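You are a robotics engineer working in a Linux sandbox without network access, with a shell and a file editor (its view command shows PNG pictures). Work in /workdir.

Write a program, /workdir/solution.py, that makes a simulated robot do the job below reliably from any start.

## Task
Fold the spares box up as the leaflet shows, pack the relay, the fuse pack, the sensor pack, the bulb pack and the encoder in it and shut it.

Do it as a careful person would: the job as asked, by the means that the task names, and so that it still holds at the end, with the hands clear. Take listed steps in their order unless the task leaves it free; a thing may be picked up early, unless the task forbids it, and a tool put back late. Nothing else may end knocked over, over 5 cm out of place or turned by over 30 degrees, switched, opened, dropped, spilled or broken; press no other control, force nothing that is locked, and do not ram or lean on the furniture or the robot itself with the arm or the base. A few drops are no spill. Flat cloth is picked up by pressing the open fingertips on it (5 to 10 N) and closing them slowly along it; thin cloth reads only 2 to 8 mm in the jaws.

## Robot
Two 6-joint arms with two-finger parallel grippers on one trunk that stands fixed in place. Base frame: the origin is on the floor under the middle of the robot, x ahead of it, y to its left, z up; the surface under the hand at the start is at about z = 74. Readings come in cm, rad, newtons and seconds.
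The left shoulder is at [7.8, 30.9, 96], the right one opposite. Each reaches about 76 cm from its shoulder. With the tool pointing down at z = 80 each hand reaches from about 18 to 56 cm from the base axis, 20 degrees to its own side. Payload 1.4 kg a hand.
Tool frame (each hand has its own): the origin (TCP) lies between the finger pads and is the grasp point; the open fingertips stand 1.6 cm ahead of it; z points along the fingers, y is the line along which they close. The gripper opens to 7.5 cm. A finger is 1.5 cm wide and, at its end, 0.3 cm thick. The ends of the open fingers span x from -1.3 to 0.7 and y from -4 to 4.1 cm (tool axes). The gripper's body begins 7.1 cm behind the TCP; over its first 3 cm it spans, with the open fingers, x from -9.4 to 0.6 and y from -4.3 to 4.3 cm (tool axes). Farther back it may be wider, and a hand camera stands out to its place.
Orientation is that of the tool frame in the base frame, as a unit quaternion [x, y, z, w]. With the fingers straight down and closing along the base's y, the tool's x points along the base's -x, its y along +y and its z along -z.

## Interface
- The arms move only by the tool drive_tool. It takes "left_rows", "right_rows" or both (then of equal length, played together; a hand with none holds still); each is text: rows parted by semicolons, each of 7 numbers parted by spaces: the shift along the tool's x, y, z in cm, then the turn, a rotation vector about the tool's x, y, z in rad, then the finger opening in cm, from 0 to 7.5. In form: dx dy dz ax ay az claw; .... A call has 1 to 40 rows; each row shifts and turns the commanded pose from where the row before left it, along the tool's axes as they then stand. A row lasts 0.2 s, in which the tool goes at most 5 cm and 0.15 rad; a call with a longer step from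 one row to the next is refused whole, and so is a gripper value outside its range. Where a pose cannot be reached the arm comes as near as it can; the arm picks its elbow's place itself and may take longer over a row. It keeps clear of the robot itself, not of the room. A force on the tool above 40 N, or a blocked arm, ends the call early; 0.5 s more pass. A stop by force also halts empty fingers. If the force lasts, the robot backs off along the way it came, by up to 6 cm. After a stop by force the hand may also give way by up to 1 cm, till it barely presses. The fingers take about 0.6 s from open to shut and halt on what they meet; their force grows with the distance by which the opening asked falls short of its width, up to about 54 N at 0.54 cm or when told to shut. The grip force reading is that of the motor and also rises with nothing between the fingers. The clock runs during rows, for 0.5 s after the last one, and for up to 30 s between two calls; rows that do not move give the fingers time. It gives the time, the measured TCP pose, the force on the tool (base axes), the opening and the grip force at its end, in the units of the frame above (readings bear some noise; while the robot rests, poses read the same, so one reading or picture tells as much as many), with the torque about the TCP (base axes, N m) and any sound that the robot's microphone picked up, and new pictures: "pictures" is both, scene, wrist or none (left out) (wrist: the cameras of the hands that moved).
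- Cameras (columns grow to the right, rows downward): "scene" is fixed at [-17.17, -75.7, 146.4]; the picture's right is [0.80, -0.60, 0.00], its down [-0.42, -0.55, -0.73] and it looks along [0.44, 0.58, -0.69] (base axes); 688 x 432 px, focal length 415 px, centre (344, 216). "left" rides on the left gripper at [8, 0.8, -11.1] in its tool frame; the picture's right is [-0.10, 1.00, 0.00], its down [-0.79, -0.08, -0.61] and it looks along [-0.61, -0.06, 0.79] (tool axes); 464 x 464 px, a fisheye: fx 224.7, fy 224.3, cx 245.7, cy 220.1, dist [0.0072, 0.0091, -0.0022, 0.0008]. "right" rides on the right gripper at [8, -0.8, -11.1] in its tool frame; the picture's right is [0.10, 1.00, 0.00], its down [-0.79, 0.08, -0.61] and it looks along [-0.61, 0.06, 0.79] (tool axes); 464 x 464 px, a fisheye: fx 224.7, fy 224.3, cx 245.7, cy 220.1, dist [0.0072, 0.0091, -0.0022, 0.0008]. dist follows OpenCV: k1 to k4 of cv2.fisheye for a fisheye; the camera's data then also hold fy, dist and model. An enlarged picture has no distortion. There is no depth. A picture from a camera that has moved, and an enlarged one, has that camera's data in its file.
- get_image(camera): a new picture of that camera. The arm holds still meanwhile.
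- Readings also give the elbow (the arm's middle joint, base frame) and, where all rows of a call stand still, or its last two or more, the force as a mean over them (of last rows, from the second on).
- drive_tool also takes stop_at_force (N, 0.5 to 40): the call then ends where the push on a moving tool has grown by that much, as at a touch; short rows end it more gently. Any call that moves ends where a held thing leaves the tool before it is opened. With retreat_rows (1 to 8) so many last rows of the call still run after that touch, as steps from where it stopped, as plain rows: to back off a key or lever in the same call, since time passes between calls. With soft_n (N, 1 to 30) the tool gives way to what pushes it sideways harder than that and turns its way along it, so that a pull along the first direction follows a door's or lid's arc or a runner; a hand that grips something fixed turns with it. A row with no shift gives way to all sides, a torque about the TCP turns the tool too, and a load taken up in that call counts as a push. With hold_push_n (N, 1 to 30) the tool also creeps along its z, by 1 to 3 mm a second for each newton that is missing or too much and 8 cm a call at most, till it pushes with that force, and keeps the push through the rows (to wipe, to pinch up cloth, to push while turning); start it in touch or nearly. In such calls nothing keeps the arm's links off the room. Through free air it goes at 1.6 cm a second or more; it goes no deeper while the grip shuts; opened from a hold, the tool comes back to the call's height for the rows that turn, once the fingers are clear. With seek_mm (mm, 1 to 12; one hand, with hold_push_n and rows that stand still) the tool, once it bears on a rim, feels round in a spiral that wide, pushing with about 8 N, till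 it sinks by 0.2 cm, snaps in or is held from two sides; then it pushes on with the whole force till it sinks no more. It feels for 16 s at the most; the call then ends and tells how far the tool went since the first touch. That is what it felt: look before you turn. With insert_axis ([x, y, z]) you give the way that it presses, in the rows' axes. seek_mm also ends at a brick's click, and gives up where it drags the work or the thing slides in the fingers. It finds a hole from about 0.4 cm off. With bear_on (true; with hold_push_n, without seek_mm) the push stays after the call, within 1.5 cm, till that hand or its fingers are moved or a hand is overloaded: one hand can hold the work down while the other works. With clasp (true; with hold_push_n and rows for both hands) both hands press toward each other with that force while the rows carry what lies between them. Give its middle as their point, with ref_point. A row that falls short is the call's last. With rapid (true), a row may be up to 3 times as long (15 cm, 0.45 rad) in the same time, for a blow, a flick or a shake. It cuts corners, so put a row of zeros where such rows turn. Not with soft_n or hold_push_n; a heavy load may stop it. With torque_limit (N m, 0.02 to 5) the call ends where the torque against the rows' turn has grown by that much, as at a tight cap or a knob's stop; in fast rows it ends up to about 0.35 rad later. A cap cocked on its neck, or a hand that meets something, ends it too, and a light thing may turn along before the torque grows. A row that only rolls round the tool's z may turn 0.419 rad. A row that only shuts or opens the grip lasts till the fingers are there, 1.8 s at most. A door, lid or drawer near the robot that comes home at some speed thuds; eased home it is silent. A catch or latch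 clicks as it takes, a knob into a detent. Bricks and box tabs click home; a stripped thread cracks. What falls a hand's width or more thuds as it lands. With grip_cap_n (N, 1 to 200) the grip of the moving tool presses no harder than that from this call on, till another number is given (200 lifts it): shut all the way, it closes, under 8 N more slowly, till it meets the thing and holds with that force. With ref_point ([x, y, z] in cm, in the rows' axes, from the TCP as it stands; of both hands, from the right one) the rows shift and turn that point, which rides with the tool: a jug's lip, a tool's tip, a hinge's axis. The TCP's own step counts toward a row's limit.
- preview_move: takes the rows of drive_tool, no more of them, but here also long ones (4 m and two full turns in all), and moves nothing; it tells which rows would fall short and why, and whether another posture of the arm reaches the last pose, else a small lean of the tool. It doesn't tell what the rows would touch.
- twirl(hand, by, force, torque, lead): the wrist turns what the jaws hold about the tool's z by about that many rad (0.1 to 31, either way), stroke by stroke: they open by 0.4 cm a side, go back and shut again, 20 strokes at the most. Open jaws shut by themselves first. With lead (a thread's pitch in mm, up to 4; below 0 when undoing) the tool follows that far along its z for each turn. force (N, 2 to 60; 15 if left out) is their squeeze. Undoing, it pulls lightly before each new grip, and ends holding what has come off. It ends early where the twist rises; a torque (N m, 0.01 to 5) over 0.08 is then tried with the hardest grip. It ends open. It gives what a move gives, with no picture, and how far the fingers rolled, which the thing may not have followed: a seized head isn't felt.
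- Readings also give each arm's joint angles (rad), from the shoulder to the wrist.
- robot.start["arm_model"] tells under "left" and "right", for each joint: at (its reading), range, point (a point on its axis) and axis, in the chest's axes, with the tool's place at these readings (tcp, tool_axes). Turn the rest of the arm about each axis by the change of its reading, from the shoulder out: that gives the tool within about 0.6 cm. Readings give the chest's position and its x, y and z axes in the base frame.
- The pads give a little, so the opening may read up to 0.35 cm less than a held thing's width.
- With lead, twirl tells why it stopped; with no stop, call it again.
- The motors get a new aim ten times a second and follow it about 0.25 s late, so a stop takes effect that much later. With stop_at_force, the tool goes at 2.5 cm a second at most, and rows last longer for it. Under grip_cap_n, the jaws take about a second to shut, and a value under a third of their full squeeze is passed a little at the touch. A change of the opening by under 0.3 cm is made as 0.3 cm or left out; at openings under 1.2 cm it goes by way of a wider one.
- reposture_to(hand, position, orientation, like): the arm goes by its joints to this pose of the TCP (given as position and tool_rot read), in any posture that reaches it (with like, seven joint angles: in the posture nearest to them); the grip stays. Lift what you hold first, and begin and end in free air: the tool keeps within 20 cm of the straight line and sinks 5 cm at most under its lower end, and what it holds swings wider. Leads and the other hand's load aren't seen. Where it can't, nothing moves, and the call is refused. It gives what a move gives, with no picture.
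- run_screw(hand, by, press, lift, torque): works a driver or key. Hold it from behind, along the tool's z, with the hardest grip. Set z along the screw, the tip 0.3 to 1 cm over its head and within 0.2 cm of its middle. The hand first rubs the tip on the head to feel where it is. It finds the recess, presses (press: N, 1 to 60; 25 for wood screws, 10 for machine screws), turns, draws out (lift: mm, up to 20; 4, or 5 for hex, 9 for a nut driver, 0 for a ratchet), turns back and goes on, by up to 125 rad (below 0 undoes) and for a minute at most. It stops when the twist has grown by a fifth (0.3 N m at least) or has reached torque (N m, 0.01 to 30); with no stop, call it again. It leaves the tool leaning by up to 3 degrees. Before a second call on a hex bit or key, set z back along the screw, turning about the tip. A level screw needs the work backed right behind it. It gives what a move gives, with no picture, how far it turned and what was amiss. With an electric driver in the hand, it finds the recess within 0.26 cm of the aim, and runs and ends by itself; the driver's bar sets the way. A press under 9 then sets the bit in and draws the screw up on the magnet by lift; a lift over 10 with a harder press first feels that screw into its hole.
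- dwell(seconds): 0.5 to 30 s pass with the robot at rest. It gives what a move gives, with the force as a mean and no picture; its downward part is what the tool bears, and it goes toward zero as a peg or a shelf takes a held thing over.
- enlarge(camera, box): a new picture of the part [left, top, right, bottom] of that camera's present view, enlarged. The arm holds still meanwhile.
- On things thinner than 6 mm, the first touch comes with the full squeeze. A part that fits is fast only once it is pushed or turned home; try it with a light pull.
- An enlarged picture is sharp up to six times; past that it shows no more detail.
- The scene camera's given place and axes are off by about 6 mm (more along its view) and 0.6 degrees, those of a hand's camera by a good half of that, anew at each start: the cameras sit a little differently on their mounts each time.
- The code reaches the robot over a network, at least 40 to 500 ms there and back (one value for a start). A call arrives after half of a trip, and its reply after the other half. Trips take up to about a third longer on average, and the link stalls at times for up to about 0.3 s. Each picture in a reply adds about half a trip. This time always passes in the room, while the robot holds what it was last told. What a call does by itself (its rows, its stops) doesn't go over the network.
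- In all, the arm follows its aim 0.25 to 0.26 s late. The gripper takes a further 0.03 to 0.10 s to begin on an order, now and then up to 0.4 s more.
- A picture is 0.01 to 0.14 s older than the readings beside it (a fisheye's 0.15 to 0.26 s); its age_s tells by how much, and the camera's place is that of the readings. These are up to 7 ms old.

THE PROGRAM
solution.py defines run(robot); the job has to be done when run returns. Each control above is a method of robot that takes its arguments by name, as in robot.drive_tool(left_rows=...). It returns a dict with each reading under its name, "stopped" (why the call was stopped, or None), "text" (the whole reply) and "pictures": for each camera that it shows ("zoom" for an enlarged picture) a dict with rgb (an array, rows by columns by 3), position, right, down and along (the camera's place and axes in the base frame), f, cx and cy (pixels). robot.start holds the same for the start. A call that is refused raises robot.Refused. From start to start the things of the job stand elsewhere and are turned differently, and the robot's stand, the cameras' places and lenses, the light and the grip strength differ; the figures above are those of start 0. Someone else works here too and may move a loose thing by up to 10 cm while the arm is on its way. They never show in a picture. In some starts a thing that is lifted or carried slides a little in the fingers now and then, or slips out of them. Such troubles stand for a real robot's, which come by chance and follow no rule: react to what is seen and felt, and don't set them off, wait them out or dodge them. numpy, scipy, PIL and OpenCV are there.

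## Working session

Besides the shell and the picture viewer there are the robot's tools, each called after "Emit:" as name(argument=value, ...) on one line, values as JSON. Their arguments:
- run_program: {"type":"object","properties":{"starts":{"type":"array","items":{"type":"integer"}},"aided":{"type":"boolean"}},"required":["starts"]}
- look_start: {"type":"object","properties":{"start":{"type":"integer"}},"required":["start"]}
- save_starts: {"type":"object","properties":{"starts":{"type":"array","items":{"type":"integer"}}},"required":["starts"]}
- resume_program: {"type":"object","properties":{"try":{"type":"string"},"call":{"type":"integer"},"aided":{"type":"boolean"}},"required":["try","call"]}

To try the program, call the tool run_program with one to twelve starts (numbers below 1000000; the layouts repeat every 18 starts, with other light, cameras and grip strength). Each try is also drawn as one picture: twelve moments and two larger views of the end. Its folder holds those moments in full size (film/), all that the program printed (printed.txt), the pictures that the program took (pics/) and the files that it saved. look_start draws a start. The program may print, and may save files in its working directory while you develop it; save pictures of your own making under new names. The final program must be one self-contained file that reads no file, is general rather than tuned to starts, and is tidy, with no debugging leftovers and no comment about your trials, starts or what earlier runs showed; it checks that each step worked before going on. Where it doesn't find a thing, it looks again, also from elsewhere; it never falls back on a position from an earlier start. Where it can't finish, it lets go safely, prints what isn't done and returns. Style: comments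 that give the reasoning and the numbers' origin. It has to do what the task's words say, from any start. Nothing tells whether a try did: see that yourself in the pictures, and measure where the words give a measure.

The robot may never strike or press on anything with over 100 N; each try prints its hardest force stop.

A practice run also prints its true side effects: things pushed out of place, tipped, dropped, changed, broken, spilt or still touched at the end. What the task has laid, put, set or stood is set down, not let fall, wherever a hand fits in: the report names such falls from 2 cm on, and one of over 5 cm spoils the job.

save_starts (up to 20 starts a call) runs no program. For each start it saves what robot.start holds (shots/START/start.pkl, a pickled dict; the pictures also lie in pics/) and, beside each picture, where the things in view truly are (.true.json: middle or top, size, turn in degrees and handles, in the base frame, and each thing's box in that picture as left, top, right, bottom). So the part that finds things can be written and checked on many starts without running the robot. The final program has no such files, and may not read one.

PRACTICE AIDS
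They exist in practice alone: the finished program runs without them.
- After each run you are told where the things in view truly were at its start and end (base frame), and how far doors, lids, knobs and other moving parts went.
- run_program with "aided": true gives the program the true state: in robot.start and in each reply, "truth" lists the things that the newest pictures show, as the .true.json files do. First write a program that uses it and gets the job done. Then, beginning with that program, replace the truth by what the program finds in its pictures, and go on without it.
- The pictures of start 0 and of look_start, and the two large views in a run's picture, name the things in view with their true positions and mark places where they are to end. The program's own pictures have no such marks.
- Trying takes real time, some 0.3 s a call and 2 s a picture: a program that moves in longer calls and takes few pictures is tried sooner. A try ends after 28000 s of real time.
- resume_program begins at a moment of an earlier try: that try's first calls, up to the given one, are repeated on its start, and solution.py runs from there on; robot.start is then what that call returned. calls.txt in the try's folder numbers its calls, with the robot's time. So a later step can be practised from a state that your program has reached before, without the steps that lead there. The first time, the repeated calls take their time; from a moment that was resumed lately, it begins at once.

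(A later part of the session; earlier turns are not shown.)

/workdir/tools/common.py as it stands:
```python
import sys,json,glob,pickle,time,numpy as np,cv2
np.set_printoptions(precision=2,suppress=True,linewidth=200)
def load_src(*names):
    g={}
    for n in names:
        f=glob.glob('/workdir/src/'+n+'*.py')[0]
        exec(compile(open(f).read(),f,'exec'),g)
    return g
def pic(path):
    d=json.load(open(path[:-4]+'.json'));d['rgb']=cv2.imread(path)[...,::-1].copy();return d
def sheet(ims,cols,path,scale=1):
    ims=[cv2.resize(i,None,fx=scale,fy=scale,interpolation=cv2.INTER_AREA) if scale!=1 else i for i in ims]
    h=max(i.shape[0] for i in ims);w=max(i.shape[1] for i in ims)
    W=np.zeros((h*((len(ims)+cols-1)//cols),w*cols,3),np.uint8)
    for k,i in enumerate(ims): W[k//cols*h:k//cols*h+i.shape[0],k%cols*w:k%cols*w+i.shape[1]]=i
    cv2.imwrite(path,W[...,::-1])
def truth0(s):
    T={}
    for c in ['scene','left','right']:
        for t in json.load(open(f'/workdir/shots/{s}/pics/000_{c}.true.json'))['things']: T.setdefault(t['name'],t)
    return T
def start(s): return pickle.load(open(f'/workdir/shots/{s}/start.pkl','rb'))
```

```bash
cd /workdir; ls; cat build.sh; wc -l src/*.py; diff -r src_054 src; cat dev3/hooks.py
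```

```text
build.sh
dev
dev2
dev3
old
pics
runs
shots
solution.py
src
src_048
src_049
src_050
src_053
src_054
src_old
start0
tools
#!/bin/bash
cd /workdir; cat src/*.py "$@" > solution.py; python3 -c "import ast;ast.parse(open('solution.py').read())"
   113 src/a_geom.py
   120 src/b_arm.py
   111 src/c_box.py
   241 src/d_see.py
   132 src/e_room.py
   248 src/f_hands.py
    83 src/g_survey.py
   298 src/h_ways.py
   209 src/i_plan.py
   745 src/j_job.py
    14 src/k_main.py
  2314 total
diff -r src_054/e_room.py src/e_room.py
14c14
<         self.bother = 1.2              # what a plan pays for having to carry this item out of its way
---
>         self.stuck = False             # whether the hands have failed to get it out of the way, so that plans must go round it
diff -r src_054/h_ways.py src/h_ways.py
178c178,181
<         first, rise = np.clip(box["top,inner"], 0, 150), np.arange(np.clip(box["front"] - 6, 0, 84), 90, 3)
---
>         # A strip that is bent far gives by 24 degrees more before the wall rises, and its edge would slip off the finger.
>         rest, rise = np.clip(box["top,inner"], 0, 150), np.arange(np.clip(box["front"] - 6, 0, 84), 90, 3)
>         sprung = box["front"] > 30 and rest > 82
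>         first = rest if sprung else min(rest + np.interp(rest, [28, 42], [0, 24]), 150)
203c206
<         if box["front"] > 30 and first > 82:
---
>         if sprung:
213c216
<         claw, now = min(self.claws[0] + 2.5 * (first > 60), OPEN), strip(self.WALL, self.TOP, box["front"], first, self.INNER)
---
>         claw, now = min(self.claws[0] + 2.5 * (first > 60), OPEN), strip(self.WALL, self.TOP, box["front"], rest, self.INNER)
diff -r src_054/i_plan.py src/i_plan.py
132c132
<     def places(self):
---
>     def places(self, litter):
136c136
<         grips = [way for way in self.ranked(self.grips(), box.base) if self.gap(way, box.base) > .3][:60]
---
>         grips = [way for way in self.ranked(self.grips(), box.base) if self.gap(way, box.base, litter) > .3][:60]
151c151,152
<             effort += item.bother * (low.query(apply(way, item.T[:3, 3]) * [1, 1, 0], distance_upper_bound=9)[0].min(0) < item.size[0] / 2 + 2)
---
>             met = low.query(apply(way, item.T[:3, 3]) * [1, 1, 0], distance_upper_bound=9)[0].min(0) < item.size[0] / 2 + 2
>             effort[met] += 20 if item.stuck else 1.2
158c159
<                          if cost[k, place - 1] < np.inf and min(self.gap(grips[k], base) for base in ends) > .5), None)
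---
>                          if cost[k, place - 1] < np.inf and min(self.gap(grips[k], base, litter) for base in ends) > .5), None)
diff -r src_054/j_job.py src/j_job.py
139,140c139,141
<             bases, effort, grip = planner.places()
<             there = first_of(planner.choose(*choices, bases, effort, allowed=lambda place: not place or grip(place), spare=spare)
---
>             stuck = np.vstack([NOTHING] + [item.cloud() for item in hands.loose if item.stuck])
>             bases, effort, grip = planner.places(stuck)
>             there = first_of(planner.choose(*choices, bases, effort, stuck, lambda place: not place or grip(place), spare)
571,572c572,573
<         todo = lambda: [item for item in self.hands.loose if (cdist(item.cloud(), centres) - radii).min() < 1]
<         moving = []
---
>         movable, moving = [item for item in self.hands.loose if not item.stuck], []
>         todo = lambda: [item for item in movable if (cdist(item.cloud(), centres) - radii).min() < 1]
580,582c581,584
<             for item in todo():
<                 item.bother += 3
<             raise Failed("the %s can't be got out of the way" % todo()[0].name)
---
>             moving.append(todo()[0])
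>             moving[-1].stuck = True
>             self.rake(moving[-1])
>             moving[-1].stuck = False


# ======================================================================== development hooks
import pickle, glob, os, time, traceback, builtins
np.set_printoptions(precision=2, suppress=True, linewidth=220)
_LOG=open('log.txt','w',buffering=1)
def print(*a,**k): builtins.print(*a,**k,file=_LOG)
SHORT={'front wall':'front','wall top':'top','inner wall':'inner','back wall':'back','lid flap':'flap','left lid wing':'left wing','right lid wing':'right wing'}
ABBR=lambda n:n.replace('right ','R').replace('left ','L').replace('front ear','fe').replace('back ear','be')
class Spy:
    """counts the calls, keeps the truth"""
    def __init__(s, robot):
        s.ff=None; s._r=robot; s.start=robot.start; s.Refused=robot.Refused; s.n=0; s.truth={}; s.fresh={}; s.t=0; s.lastpic=-1; s.note(robot.start)
    def note(s, r):
        s.t=r.get('time_s',s.t)
        if r.get('pictures'): s.lastpic=s.n
        if r.get('truth'):
            s.fresh={t['name']:t for t in r['truth']}; s.truth.update(s.fresh)
        for l in r.get('text','').split('\n'):
            if l and not re.match(r'(left_|right_|(left|right) joints allow|stops so far|time_s|chest|picture|truth|stopped)',l): print('   [%d] %s'%(s.n,l[:170]))
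        if r.get('stopped'): print('   [%d] STOP %s'%(s.n,r['stopped'][:170]),s.ff,r.get('left_force'),r.get('right_force'))
        s.ff=(r.get('left_force'),r.get('right_force'))
    def __getattr__(s, k):
        f=getattr(s._r,k)
        def g(**kw):
            r=f(**kw); s.n+=1; s.note(r); return r
        return g
    def angles(s, fresh=True):
        return {SHORT.get(n[11:],n[11:]):t['now'] for n,t in (s.fresh if fresh else s.truth).items() if n.startswith('spares box ') and 'now' in t}
    def base(s):
        t=s.truth.get('spares box'); return t and (*t['centre'],t['yaw'],t['tilt'])
    def item(s, item):
        t=s.truth.get(item.name)
        return 'at %s %.0f true %s'%(item.T[:2,3].round(1),heading(item.T),t and (*t['centre'],t['yaw'],t.get('tilt'),'' if item.name in s.fresh else 'old'))
    def say(s, tag=''):
        print('  T[%d %.0fs] %s'%(s.n,s.t,tag), s.base(), ' '.join('%s=%.0f'%(ABBR(n),a) for n,a in s.angles().items() if abs(a)>.7))
def plain(o):
    if isinstance(o,(Hands,Arm,Room,Box,Job,Item,Planner)): return ('#obj',type(o).__name__,plain({k:v for k,v in o.__dict__.items() if not(k=='robot' or k=='hands' and isinstance(o,Planner))}))
    if isinstance(o,View): return None
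    if isinstance(o,Counter): return o
    if isinstance(o,dict): return {k:plain(v) for k,v in o.items() if k not in('pictures','truth')}
    if isinstance(o,list): return [plain(v) for v in o]
    return o
def save(job, tag):
    H=job.hands;spy=H.robot
    pickle.dump((spy.n,spy.t,tag,H.now['left_joint angles'],H.now['right_joint angles'],spy.truth,plain(job)),open('ck_%d_%s.pkl'%(spy.n,tag),'wb'))
    print('CK',spy.n,tag,'%.0fs'%spy.t)
def build(o):
    if isinstance(o,tuple) and len(o)==3 and isinstance(o[0],str) and o[0]=='#obj':
        x=object.__new__(globals()[o[1]]); x.__dict__.update(build(o[2])); return x
    if isinstance(o,Counter): return o
    if isinstance(o,dict): return {k:build(v) for k,v in o.items()}
    if isinstance(o,list): return [build(v) for v in o]
    return o
def revive(c,spy):
    job=build(c[6]);job.hands.robot=spy;job.planner.hands=job.hands;job.tried=(None,)
    return job
def restore(spy):
    st=spy.start; best=None
    for f in sorted(glob.glob('/workdir/runs/*/ck_*_s[0-9].pkl'),reverse=True)[:900]:
        c=pickle.load(open(f,'rb'))
        d=abs(c[1]-st['time_s'])*.01+norm(np.array(c[3])-st['left_joint angles'])+norm(np.array(c[4])-st['right_joint angles'])
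        if best is None or d<best[0]: best=(d,f,c)
    d,f,c=best; print('restored',f,'%.3f'%d)
    job=revive(c,spy);job.hands.now.update(st); spy.n=c[0]; spy.truth={**c[5],**spy.truth}
    return job,int(c[2][1:])
def room_picture(H,name):
    r=H.room;im=np.zeros(GRID.shape,np.uint8);im[r.inland>0]=(160,90,60);im[r.things]=(0,200,0);im[r.to_tall==0]=(255,255,255)
    for P,col in ((H.box.cloud(),(0,200,255)),(H.litter(),(0,0,255))):
        c=np.clip(np.round((P[:,:2]-CORNER)/CELL).astype(int),0,[219,319]);im[c[:,0],c[:,1]]=col
    if name: cv2.imwrite(name,im[::-1,::-1])
    return im[::-1,::-1]
def _tell(s,way,tag):
    H=s.hands;h=way.hand;spy=H.robot;op=H.opening(h)
    M=inv(s.box.base@way.frame)@H.pose(h)
    print('     %s: in'%tag,apply(M,way.finger(op,-1)),'out',apply(M,way.finger(op,1)),'tilt %.1f op %.2f g%.0f'%(atan(M[0,2],-M[2,2]),op,H.now[h+'_gripper_force']),'F',np.round(H.now[h+'_force']).astype(int))
    if way.name=='back' and spy.start.get('truth'):
        H.call('get_image',camera='scene');spy.say()
Job.tell=_tell
_look=Job.look
def look(s,h,ranges={},slack=1.5,rival=None,sure=True):
    before=s.box;spy=s.hands.robot;t0=time.process_time()
    ok=_look(s,h,ranges,slack,rival,sure);H=s.hands;b=s.box;t=spy.angles(False)
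    pickle.dump(dict(pic=dict(H.now['pictures'][h]),T=H.arm[h].camera(H.joints(h)),base=before.base,angles=before.angles,ranges=ranges,slack=slack,rival=rival,truth=t,fresh=spy.angles(),tbase=spy.base(),after=(b.base,b.angles),
        balls=[H.arm[k].balls(H.joints(k),H.opening(k)) for k in HANDS],h=h),open('look_%03d.pkl'%spy.n,'wb'))
    D=inv(before.base)@b.base
    print('  look[%d %.0fs]'%(spy.n,spy.t),h[0],'ok' if ok else 'BAD','d',D[:3,3],'%.1f'%heading(D),'at',b.base[:2,3].round(1),'%.0f'%heading(b.base),'true',spy.base(),' '.join('%s=%.0f/%s'%(ABBR(n),b[n],'%.0f'%t[n]+('' if n in spy.angles() else '?') if n in t else '?') for n in NAMES if abs(b[n])>1 or abs(t.get(n,0))>1),'cpu%.1f'%(time.process_time()-t0))
    return ok
Job.look=look
def begin(robot):
    spy=Spy(robot)
    if robot.start['time_s']>0: return restore(spy)
    return Job(spy),0
def proceed(job,first,last=99):
    for k,(name,step) in list(enumerate(job.steps()))[first:last]:
        print('=====',name);t0=time.process_time()
        step()
        if k==0:
            room_picture(job.hands,'room.png')
            for i in job.hands.loose: print('  ',i.name,job.hands.robot.item(i))
        save(job,'s%d'%(k+1));print('   cpu %.0f'%(time.process_time()-t0))
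LAST=99
def run(robot):
    job,k=begin(robot)
    try:
        proceed(job,k,LAST);print('ALL DONE');builtins.print('ALL DONE',job.hands.clicks)
    except Exception as e: print(traceback.format_exc()[-1500:]);builtins.print('FAILED',repr(e))
    try: job.hands.retire()
    except Exception as e: print(traceback.format_exc()[-1500:])
    print('END %.0fs'%job.hands.robot.t)
```

```bash
cd /workdir; cat dev3/hooks4.py | tail -5; diff dev3/hooks.py dev3/hooks4.py; cat tools/dry.py
```

```text
        proceed(job,k,LAST);print('ALL DONE');builtins.print('ALL DONE',job.hands.clicks)
    except Exception as e: print(traceback.format_exc()[-1500:]);builtins.print('FAILED',repr(e))
    try: job.hands.retire()
    except Exception as e: print(traceback.format_exc()[-1500:])
    print('END %.0fs'%job.hands.robot.t)
102c102
< LAST=99
---
> LAST=4
"""dry run with a fake robot: python3 dry.py RUN... (old survey runs) or new checkpoints"""
from common import *
import os,sys,io,builtins,traceback
import i2
from multiprocessing import Pool
src=''.join(open(f).read() for f in sorted(glob.glob('/workdir/src/*.py')))+open('/workdir/dev3/hooks.py').read()
open('/tmp/dry_solution.py','w').write(src)
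def one(run,keep=False,last=99,first=1):
    os.chdir('/workdir/tools')
    s=int(run.split('start')[1])%18;new=glob.glob(f'/workdir/runs/{run}/ck_*_s1.pkl')
    if not new: V,blank,s,arms=i2.views(run)
    os.makedirs(f'/tmp/dry/{run}',exist_ok=True);os.chdir(f'/tmp/dry/{run}')
    g={};exec(compile(src,'/tmp/dry_solution.py','exec'),g);G=type('G',(),g);pr=g['print']
    class Refused(Exception): pass
    class Fake:
        def __init__(f): f.start=start(s);f.Refused=Refused;f.t=0;f.cpu=time.process_time();f.maxcpu=0
        def tick(f,dt):
            c=time.process_time()-f.cpu;f.maxcpu=max(f.maxcpu,c);f.t+=dt+.3+min(c,30);f.cpu=time.process_time()
            if c>8: pr('      CPU %.0f'%c)
            return dict(time_s=f.t,stopped=None,text='')
        def drive_tool(f,left_rows=None,right_rows=None,**k):
            r=np.array([[float(v) for v in row.split()] for row in (left_rows or right_rows).split(';')])
            assert len(r)<=40 and np.isfinite(r).all() and G.norm(r[:,:3]).max()<=5 and G.norm(r[:,3:6]).max()<=.15 and 0<=r[:,6].min() and r[:,6].max()<=7.5,(r,)
            return f.tick(.2*len(r)+.5)
        def reposture_to(f,**k): return f.tick(1.5)
        def dwell(f,seconds): return f.tick(seconds)
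    fake=Fake();spy=G.Spy(fake)
    if new:
        job=G.revive(pickle.load(open(new[0],'rb')),spy);H=job.hands
        if not hasattr(H.room,'to_doubt'):
            import ck
            V=ck.survey_views(run)[1];os.chdir(f'/tmp/dry/{run}')
            for v in V: v.__class__=G.View
            H.room=G.Room(V,H.box,H.loose)
    else:
        job=G.Job(spy);H=job.hands
        for h in G.HANDS: H.arm[h].cal=arms[h].cal
        H.box=G.Box(blank.base)
        V=[(lambda v:(v.__setattr__('__class__',G.View),v)[1])(v) for v in V]
        H.room=G.Room(V,H.box)
        for name in G.SIZES:
            item=G.Item(name,G.pose(p=G.apply(H.box.base,-20*G.Y)))
            if not job.sight(V,item,anywhere=True): pr('NOT FOUND',name);continue
            H.loose.append(item)
        H.room=G.Room(V,H.box,H.loose)
    T=truth0(s)
    for i in H.loose: pr(i.name,i.T[:2,3],T.get(i.name,{}).get('centre'))
    pr('box',H.box.base[:2,3],G.heading(H.box.base))
    def setq(h,q): H.now[h+'_joint angles']=np.insert(q*H.arm[h].sign+H.arm[h].zero,2,0)
    state=dict(width=.3,angles={})
    for h in G.HANDS: H.bias[h]*=0
    play=H.play
    def fplay(h,postures,claws=None,lead=0,**k):
        k.pop('pictures',0)
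        q=np.reshape(postures,(-1,6))
        if H.arm[h].room(q).min()<-3: pr('      ROOM %.0f'%H.arm[h].room(q).min(),traceback.extract_stack(limit=4)[0].name,traceback.extract_stack(limit=4)[1].name)
        play(h,postures,claws,lead,**k)
        if not np.array_equal(q[-1],aim0[h]) or True:
            if postures is not prev[h]: setq(h,np.clip(q[-1],H.arm[h].low,H.arm[h].high))
        prev[h]=H.aim[h]
        H.now[h+'_opening']=max(H.claw[h],state['width'])
    aim0=dict(H.aim);prev=dict(H.aim);H.play=fplay
    H.picture=lambda h:(fake.tick(1),None)[1]
    def look(h,ranges={},slack=1.5,rival=None,sure=True):
        fake.tick(2);H.box=H.box.bent(state['angles']);state['angles']={};return True
    job.look=look;job.notice=lambda v:None;job.sight=lambda *a,**k:True
    def after(name,f):
        old=getattr(job,name)
        def new(*a,**k):
            r=old(*a,**k);f(*a,**k);return r
        setattr(job,name,new)
    after('lift',lambda way,force:state['angles'].update({'top':12,'inner':12} if way.name=='top' else {way.name:36}))
    after('hook',lambda way,force,last:state['angles'].update({way.name:(88 if way.angle>70 else 84) if last>149 else 81}))
    after('rock',lambda way:state['angles'].update(dict.fromkeys(G.FRONT[:3]+G.SIDES+G.EARS[2:],90)))
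    after('seat',lambda:setattr(H,'clicks',2))
    carry=job.carry
    def fcarry(item,way,*a,**k):
        state['width']=way.width
        try: carry(item,way,*a,**k)
        finally: state['width']=.3
    job.carry=fcarry
    def tuck(way):
        for l,o in((way.NEAR+1,6.6),(way.LANDS+3,4)): H.follow(way.hand,H.box.base@way.tuck(l,o),o)
        H.follow(way.hand,H.box.base@[G.raised(way.path[-1],up) for up in (0,2,8)],7.5)
    job.tuck=tuck;job.tell=lambda *a:None
    g['save']=lambda job,tag:pr('CK',tag,'%.0fs'%fake.t) or ims.append(G.room_picture(H,None)[:180,20:260])
    ims=[G.room_picture(H,None)[:180,20:260]]
    if keep and last==1: return G,job
    try: G.proceed(job,first,last);H.retire();out='ok'
    except Exception as e: pr(traceback.format_exc()[-1500:]);out=repr(e)
    if keep: return G,job
    g['_LOG'].close();log=open('log.txt').read();sheet([i[...,::-1] for i in ims],5,'rooms.png',1.5)
    return '%s %s t=%.0f maxcpu %.0f draws %d carries %d rakes %d fails %d room %d'%(run,out[:150],fake.t,fake.maxcpu,log.count('\ndraw'),log.count('\ncarry'),log.count('\nrake'),log.count('FAILED'),log.count('ROOM'))
if __name__=='__main__':
    runs=sys.argv[1:] or i2.RUNS
    for r in Pool(2).imap(one,runs): print(r,flush=True)
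```

```bash
cd /workdir; cat src/a_geom.py src/b_arm.py src/c_box.py
```

```text
import itertools
import re
from collections import Counter, namedtuple

import cv2
import numpy as np
from scipy import ndimage
from scipy.optimize import least_squares
from scipy.spatial import cKDTree
from scipy.spatial.distance import cdist
from scipy.spatial.transform import Rotation

# ---------------------------------------------------------------------------------------------------- geometry
# Lengths are in cm and angles in degrees, except joint angles (rad). Poses are 4 x 4 matrices, or stacks of them.
X, Y, Z = np.eye(3)
TABLE = 74.0
HANDS = ("left", "right")
OTHER = {"left": "right", "right": "left"}


class Failed(Exception):
    """A step that can't be done, with what is amiss."""


def first_of(results):
    return next(filter(None, results), None)


def norm(v):
    return np.linalg.norm(v, axis=-1)


def unit(v):
    return np.asarray(v, float) / norm(v)[..., None]


def cos(deg):
    return np.cos(np.radians(deg))


def sin(deg):
    return np.sin(np.radians(deg))


def atan(y, x):
    return np.degrees(np.arctan2(y, x))


def turn(axis, deg):
    k = np.cross(np.eye(3), unit(axis)[..., None, :])
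    deg = np.asarray(deg, float)[..., None, None]
    return np.eye(3) + sin(deg) * k + (1 - cos(deg)) * (k @ k)


def spin(rotvec):
    return Rotation.from_rotvec(rotvec).as_matrix()


def rotvec(R):
    return Rotation.from_matrix(R).as_rotvec()


def pose(R=np.eye(3), p=np.zeros(3)):
    T = np.zeros(np.broadcast_shapes(np.shape(R)[:-2], np.shape(p)[:-1]) + (4, 4))
    T[..., :3, :3], T[..., :3, 3], T[..., 3, 3] = R, p, 1
    return T


def rotate(R, v):
    return (R[..., :3, :3] @ np.asarray(v, float)[..., None])[..., 0]


def apply(T, p):
    return rotate(T, p) + T[..., :3, 3]


def inv(T):
    R = np.swapaxes(T[..., :3, :3], -1, -2)
    return pose(R, -rotate(R, T[..., :3, 3]))


def placed(R, at, point):
    """The pose with rotation R that puts its own `point` at `at`."""
    return pose(R, np.asarray(at, float) - rotate(R, point))


def about(point, axis, deg):
    return placed(turn(axis, deg), point, point)


def blend(A, B, t):
    t = np.asarray(t, float)[..., None]
    return pose(A[:3, :3] @ spin(t * rotvec(A[:3, :3].T @ B[:3, :3])), A[:3, 3] + t * (B[:3, 3] - A[:3, 3]))


def frame(z, x):
    """The rotation with this z axis whose x axis is as near to `x` as can be."""
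    z = unit(z)
    x = unit(x - z * (x * z).sum(-1, keepdims=True))
    return np.stack([x, np.cross(z, x), z + 0 * x], -1)


def raised(T, height):
    return pose(p=height * Z) @ T


def heading(T):
    return atan(T[..., 1, 0], T[..., 0, 0])


def wrapped(deg):
    return (deg + 180) % 360 - 180


# ---------------------------------------------------------------------------------------------------- the arms
TIP = np.array([0.0, 0.0, 1.6])        # middle of the fingertips' ends, in the tool frame
OPEN = 7.5
# Balls (x, y, z, radius; tool frame) that wrap a finger, with y counted from its pad, and the rest of the hand.
FINGER = np.array([[-.3, .15, .9, .6], [-.7, .5, -.9, 1.1], [-.7, 1, -3.4, 1.3], [-3.2, 1, -3.6, 1.3],
                   [-.8, 1.2, -6, 1.5], [-4.2, 1.2, -5.8, 1.5], [-8, 1.2, -5.6, 1.5]])
PALM = np.array([[-2, 2, -8.6, 2.7], [-2, -2, -8.6, 2.7], [-6.8, 2, -8.6, 2.7], [-6.8, -2, -8.6, 2.7],
                 [-4.4, 0, -13, 3.2], [-4.4, 0, -17, 3.4], [8.3, 1.2, -11.4, 1.9], [8.3, -1.2, -11.4, 1.9], [3.5, 0, -12.3, 1]])
TIPS = 4                               # the first four balls are the fingers' ends, which are meant to touch things


class Arm:
    """Kinematics of one arm, both as its motors read and, after calibration, as it truly stands."""
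    # Upper arm, forearm, wrist link, shoulder offset, the forearm's built-in bend and the TCP as seen from the
    # wrist's cross: all as they follow from the joint axes in robot.start["arm_model"].
    UPPER, FORE, LINK, OFFSET, BEND = 26.4, 25.22, 7.4, 2.0, 0.2403
    TCP = np.array([4.4, 0.0, 16.63])
    # N m per rad of each joint's servo: a push F needs the aim to lie J'F / stiffness beyond the contact.
    STIFFNESS = np.array([80.0, 80, 80, 10, 10, 10])
    LEAD = 12.5                        # the robot takes an arm that stays some 15 cm from its aim for blocked
    # Calibration: joint offsets, sag per cm of the hand's lever, shift and turn of the arm's foot and of the camera.
    # The spreads are what the robot's description allows (2 to 6 degrees at the hand, 3 mm at the camera).
    SPREAD = np.array([.04] * 6 + [0, 3e-4, 3e-4, 1.5e-3, 1e-3, 0] + [.3, .3, .5] + [.005] * 3 + [.35] * 3 + [.007] * 3) + 1e-9

    def __init__(self, start, hand):
        model = start["arm_model"][hand]
        s = -1.0 if hand == "left" else 1.0
        self.sign, self.zero = np.array([s, 1, 1, 1, -s, s]), np.array([0, 0, 0, 0, np.pi / 2, 0])
        self.foot = np.array([*model["point"][0][:2], model["point"][1][2] + start["chest position"][2]])
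        ends = np.array([self.joints(np.array(model["range"])[:, i]) for i in (0, 1)])
        self.low, self.high = ends.min(0), ends.max(0)
        self.mount = inv(self.read_pose(self.joints(start[hand + "_joint angles"]))) @ camera_pose(start["pictures"][hand])
        self.cal = np.zeros(24)

    def joints(self, reading):
        """The six real joints of a reading, whose third entry is always 0."""
        return (np.delete(np.asarray(reading, float), 2) - self.zero) * self.sign

    def chain(self, q):
        """The tool's pose, and a point and the axis of each joint."""
        q = np.moveaxis(np.asarray(q, float), -1, 0)[..., None]
        out, side = np.cos(q[0]) * X + np.sin(q[0]) * Y, np.cos(q[0]) * Y - np.sin(q[0]) * X
        way = lambda a: np.sin(a) * out + np.cos(a) * Z
        shoulder = self.foot + self.OFFSET * out
        elbow = shoulder + self.UPPER * way(q[1])
        wrist = elbow + self.FORE * way(q[1] + q[2] - self.BEND)
        d, e = way(q[1] + q[2] + q[3]), way(q[1] + q[2] + q[3] + np.pi / 2)
        cross = wrist + self.LINK * d
        z, y = np.cos(q[4]) * d + np.sin(q[4]) * side, np.cos(q[4]) * side - np.sin(q[4]) * d
        R = np.stack([np.cos(q[5]) * e + np.sin(q[5]) * y, np.cos(q[5]) * y - np.sin(q[5]) * e, z], -1)
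        return (pose(R, cross + R @ self.TCP), np.stack([self.foot + 0 * z, shoulder, elbow, wrist, cross, cross], -2),
                np.stack([Z + 0 * z, side, side, side, -e, z], -2))

    def read_pose(self, q):
        return self.chain(q)[0]

    def levers(self, q, point):
        """How far a point of the tool moves per rad of each joint."""
        T, points, axes = self.chain(q)
        return np.cross(axes, apply(T, point)[..., None, :] - points)

    def error(self, q):
        return self.cal[:6] + self.cal[6:12] * self.levers(q, PALM[4, :3])[..., 2]

    def shift(self):
        return placed(spin(self.cal[15:18]), self.foot + self.cal[12:15], self.foot)

    def true_pose(self, q):
        return self.shift() @ self.read_pose(q + self.error(q))

    def camera(self, q):
        return self.true_pose(q) @ self.mount @ pose(spin(self.cal[21:]), self.cal[18:21])

    def solve(self, T):
        """The readings at which the tool truly stands at T (elbow up); out of reach, the elbow bends backward."""
        T = inv(self.shift()) @ T
        x, z = T[..., :3, 0], T[..., :3, 2]
        w = apply(T, -self.TCP) - self.foot
        yaw = np.arctan2(w[..., 1:2], w[..., :1])
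        out, side = np.cos(yaw) * X + np.sin(yaw) * Y, np.cos(yaw) * Y - np.sin(yaw) * X
        dot = lambda a, b: (a * b).sum(-1, keepdims=True)
        swing, pitch = np.arcsin(np.clip(dot(z, side), -1, 1)), np.arctan2(dot(z, out), z[..., 2:]) % (2 * np.pi)
        d, e = np.sin(pitch) * out + np.cos(pitch) * Z, np.cos(pitch) * out - np.sin(pitch) * Z
        roll = np.arctan2(dot(x, np.cos(swing) * side - np.sin(swing) * d), dot(x, e))
        k = w - self.LINK * d - self.OFFSET * out
        c = (dot(k, k) - self.UPPER ** 2 - self.FORE ** 2) / (2 * self.UPPER * self.FORE)
        bend = np.where(c < 1, np.arccos(np.clip(c, -1, 1)), 1 - c)
        lift = np.arctan2(dot(k, out), k[..., 2:]) - np.arctan2(self.FORE * np.sin(bend), self.UPPER + self.FORE * np.cos(bend))
        q = np.concatenate([yaw, lift, bend + self.BEND, pitch - lift - bend - self.BEND, swing, roll], -1)
        return q - self.error(q)

    def room(self, q):
        """Degrees left to the nearest joint stop; an elbow within 15 degrees of straight counts as at its stop."""
        return np.degrees(np.minimum(np.minimum(q - self.low, self.high - q).min(-1), q[..., 2] - self.BEND - .26))

    def give(self, q, force, point):
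        """What to add to the aim so that this point of the tool pushes with this force, or as hard as LEAD allows."""
        levers = self.levers(q, point)
        lead = (levers * np.asarray(force)[..., None, :]).sum(-1) / 100 / self.STIFFNESS
        return lead / np.maximum(norm((levers * lead[..., None]).sum(-2)) / self.LEAD, 1)[..., None]

    def softness(self, q):
        """How far the aim lies from the fingertips for each newton that they push down with."""
        levers = self.levers(q, TIP)
        return norm((levers * levers[..., 2:] / 100 / self.STIFFNESS[:, None]).sum(-2))

    def balls(self, q, opening):
        """Centres and radii of balls that wrap the hand and the arm."""
        T, p, axes = self.chain(q + self.error(q))
        hand = np.vstack([np.stack([FINGER, FINGER * [1, -1, 1, 1]], 1).reshape(-1, 4), PALM])
        apart = np.r_[np.tile([.5, -.5], len(FINGER)), np.zeros(len(PALM))][:, None] * Y
        local = hand[:, :3] + np.asarray(opening, float)[..., None, None] * apart
        shoulder, elbow, wrist, cross = (p[..., i, :] for i in range(1, 5))
        # The motor of the fifth joint stands out 6 cm along that joint's axis.
        arm = [cross + 6.3 * axes[..., 4, :], .4 * cross + .6 * wrist + 3.5 * axes[..., 4, :]]
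        arm += [wrist + t * (elbow - wrist) for t in (0, .25, .5, .75, 1)] + [elbow + t * (shoulder - elbow) for t in (.3, .6)]
        centres = np.concatenate([apply(T[..., None, :, :], local), np.stack(arm, -2)], -2)
        return apply(self.shift(), centres), np.r_[hand[:, 3], 3.7, 3.2, 4, 4, 4, 4, 5, 4, 4]


# ---------------------------------------------------------------------------------------------------- the box
# The blank, measured on pictures of it, in the box's own frame: x toward its right side, y toward the lid, z up from
# the middle of the card. Each panel: parent, a point on its crease, the crease's axis, and its outline when flat.
CARD = 0.3


def _mirrored(half):
    return half + [(-x, y) for x, y in half[::-1]]


PANELS = {
    "base": (None, (0, 0), X, _mirrored([(9.65, -8.16), (9.65, 8.16)])),
    "front": ("base", (0, -8.16), -X, _mirrored([(9.8, -12.95), (9.8, -8.16)])),
    "top": ("front", (0, -12.95), -X, _mirrored([(9.4, -13.63), (9.4, -12.95)])),
    "inner": ("top", (0, -13.63), -X, _mirrored([(9.1, -18.3), (9.4, -13.63)])),
    "back": ("base", (0, 8.16), X, _mirrored([(9.65, 8.16), (9.65, 13.0)])),
    "lid": ("back", (0, 13.0), X, _mirrored([(9.25, 13.0), (9.25, 28.32)])),
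    "flap": ("lid", (0, 28.32), X, _mirrored([(8.7, 28.32), (7.55, 32.3)])),
}
for _n, _s in (("right", 1), ("left", -1)):
    for _name, _parent, _point, _axis, _outline in (
            ("side", "base", (9.65, 0), -_s * Y, [(9.65, -7.82), (14.48, -7.82), (14.48, 7.82), (9.65, 7.82)]),
            ("front ear", _n + " side", (0, -7.82), -X,
             [(10, -13.75), (13.3, -13.75), (14.27, -11.75), (14.27, -7.82), (10, -7.82)]),
            ("back ear", _n + " side", (0, 7.82), X, [(10, 7.82), (14.27, 7.82), (14.27, 11.4), (13.3, 13.35), (10, 13.35)]),
            ("wing", "lid", (9.17, 0), -_s * Y,
             [(9.17, 13.65), (10, 13.85), (11.2, 14.8), (12.4, 16.4), (13.2, 18), (13.2, 26.15), (9.17, 27.7)]),
            ("tab", "inner", (0, -18.3), -X, [(3.8, -18.6), (6.85, -18.6), (7.05, -18.3), (3.6, -18.3)])):
        PANELS[_n + " " + _name] = (_parent, (_s * _point[0], _point[1]), _axis, [(_s * x, y) for x, y in _outline][::_s])
NAMES = list(PANELS)
PARENT = [NAMES.index(p[0] or "base") for p in PANELS.values()]
PIVOT = np.array([(*p[1], 0) for p in PANELS.values()], float)
AXIS = np.array([p[2] for p in PANELS.values()])
OUTLINE = [np.array(p[3], np.float32) for p in PANELS.values()]
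CARRIES = np.eye(len(NAMES), dtype=bool)            # [a, b]: panel b swings with the crease of panel a
for _k in range(len(NAMES) - 1, 0, -1):
    CARRIES[PARENT[_k]] |= CARRIES[_k]


def _inside(k, points):
    """How deep flat points lie inside the (convex) outline of panel k."""
    a = OUTLINE[k]
    along = unit(np.roll(a, -1, 0) - a)
    inward = np.c_[-along[:, 1], along[:, 0]]
    return (points[..., :2] @ inward.T - (a * inward).sum(1)).min(-1)


def _samples():
    """Points 0.6 cm apart round each panel (panel, place, outward normal, is it a cut edge), and some on its face."""
    rim, face = [], []
    for k, corners in enumerate(OUTLINE):
        for a, b in zip(corners, np.roll(corners, -1, 0)):
            count, normal = max(1, int(norm(b - a) / .6)), unit([b[1] - a[1], a[0] - b[0]])
            for p in a + (np.arange(count)[:, None] + .5) / count * (b - a):
                joined = any(_inside(j, p + .05 * normal) > 0 for j in range(len(NAMES)) if k == PARENT[j] or j == PARENT[k])
                rim.append((k, *p, 0, *normal, 0, not joined))
        grid = np.stack(np.meshgrid(np.arange(-14.4, 15, 1.6), np.arange(-18, 33, 1.6)), -1).reshape(-1, 2)
        face += [(k, *p, 0) for p in np.vstack([grid[_inside(k, grid) > 0], corners])]
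    rim, face = np.array(rim), np.array(face)
    return rim[:, 0].astype(int), rim[:, 1:4], rim[:, 4:7], rim[:, 7] > 0, face[:, 0].astype(int), face[:, 1:]


RIM_PANEL, RIM, RIM_NORMAL, RIM_CUT, FACE_PANEL, FACE = _samples()


class Box:
    """Where the box's base lies, and the angle of each crease (0 flat, 90 as in the finished box)."""

    def __init__(self, base, angles=None):
        self.base, self.angles = base, np.zeros(len(NAMES)) if angles is None else np.array(angles, float)

    def __getitem__(self, names):
        """The angle of a crease, or the sum for several that are parted by commas."""
        return sum(self.angles[NAMES.index(name)] for name in names.split(","))

    def bent(self, angles):
        return Box(self.base, [angles.get(n, a) for n, a in zip(NAMES, self.angles)])

    def moved(self, dx, dy, deg):
        return Box(pose(p=(dx, dy, 0)) @ about(self.base[:3, 3], Z, deg) @ self.base, self.angles)

    def panels(self):
        """For each panel, the pose that takes its flat outline to where it is now."""
        T = about(PIVOT, AXIS, self.angles)
        T[0] = self.base
        for k in range(1, len(NAMES)):
            T[k] = T[PARENT[k]] @ T[k]
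        return T

    def point(self, name, flat):
        return apply(self.panels()[NAMES.index(name)], flat)

    def cloud(self, without=()):
        keep = ~np.isin(FACE_PANEL, [NAMES.index(n) for n in without])
        return apply(self.panels()[FACE_PANEL[keep]], FACE[keep])

    def flat(self):
        """The same box with its base exactly level on the table."""
        return Box(pose(turn(Z, heading(self.base)), [*self.base[:2, 3], TABLE + CARD / 2]), self.angles)

    def hit(self, eye, rays, margin=0.0):
        """[panel, ray]: the distance at which the ray from `eye` meets the panel; infinite if it misses."""
        far = np.full((len(NAMES), len(rays)), np.inf)
        for k, T in enumerate(self.panels()):
            o, d = apply(inv(T), eye), rays @ T[:3, :3]
            t = -o[2] / np.where(abs(d[:, 2]) < 1e-6, 1e-6, d[:, 2])
            met = (t > 0) & (_inside(k, o + t[:, None] * d) > -margin)
            far[k, met] = t[met]
        return far
```

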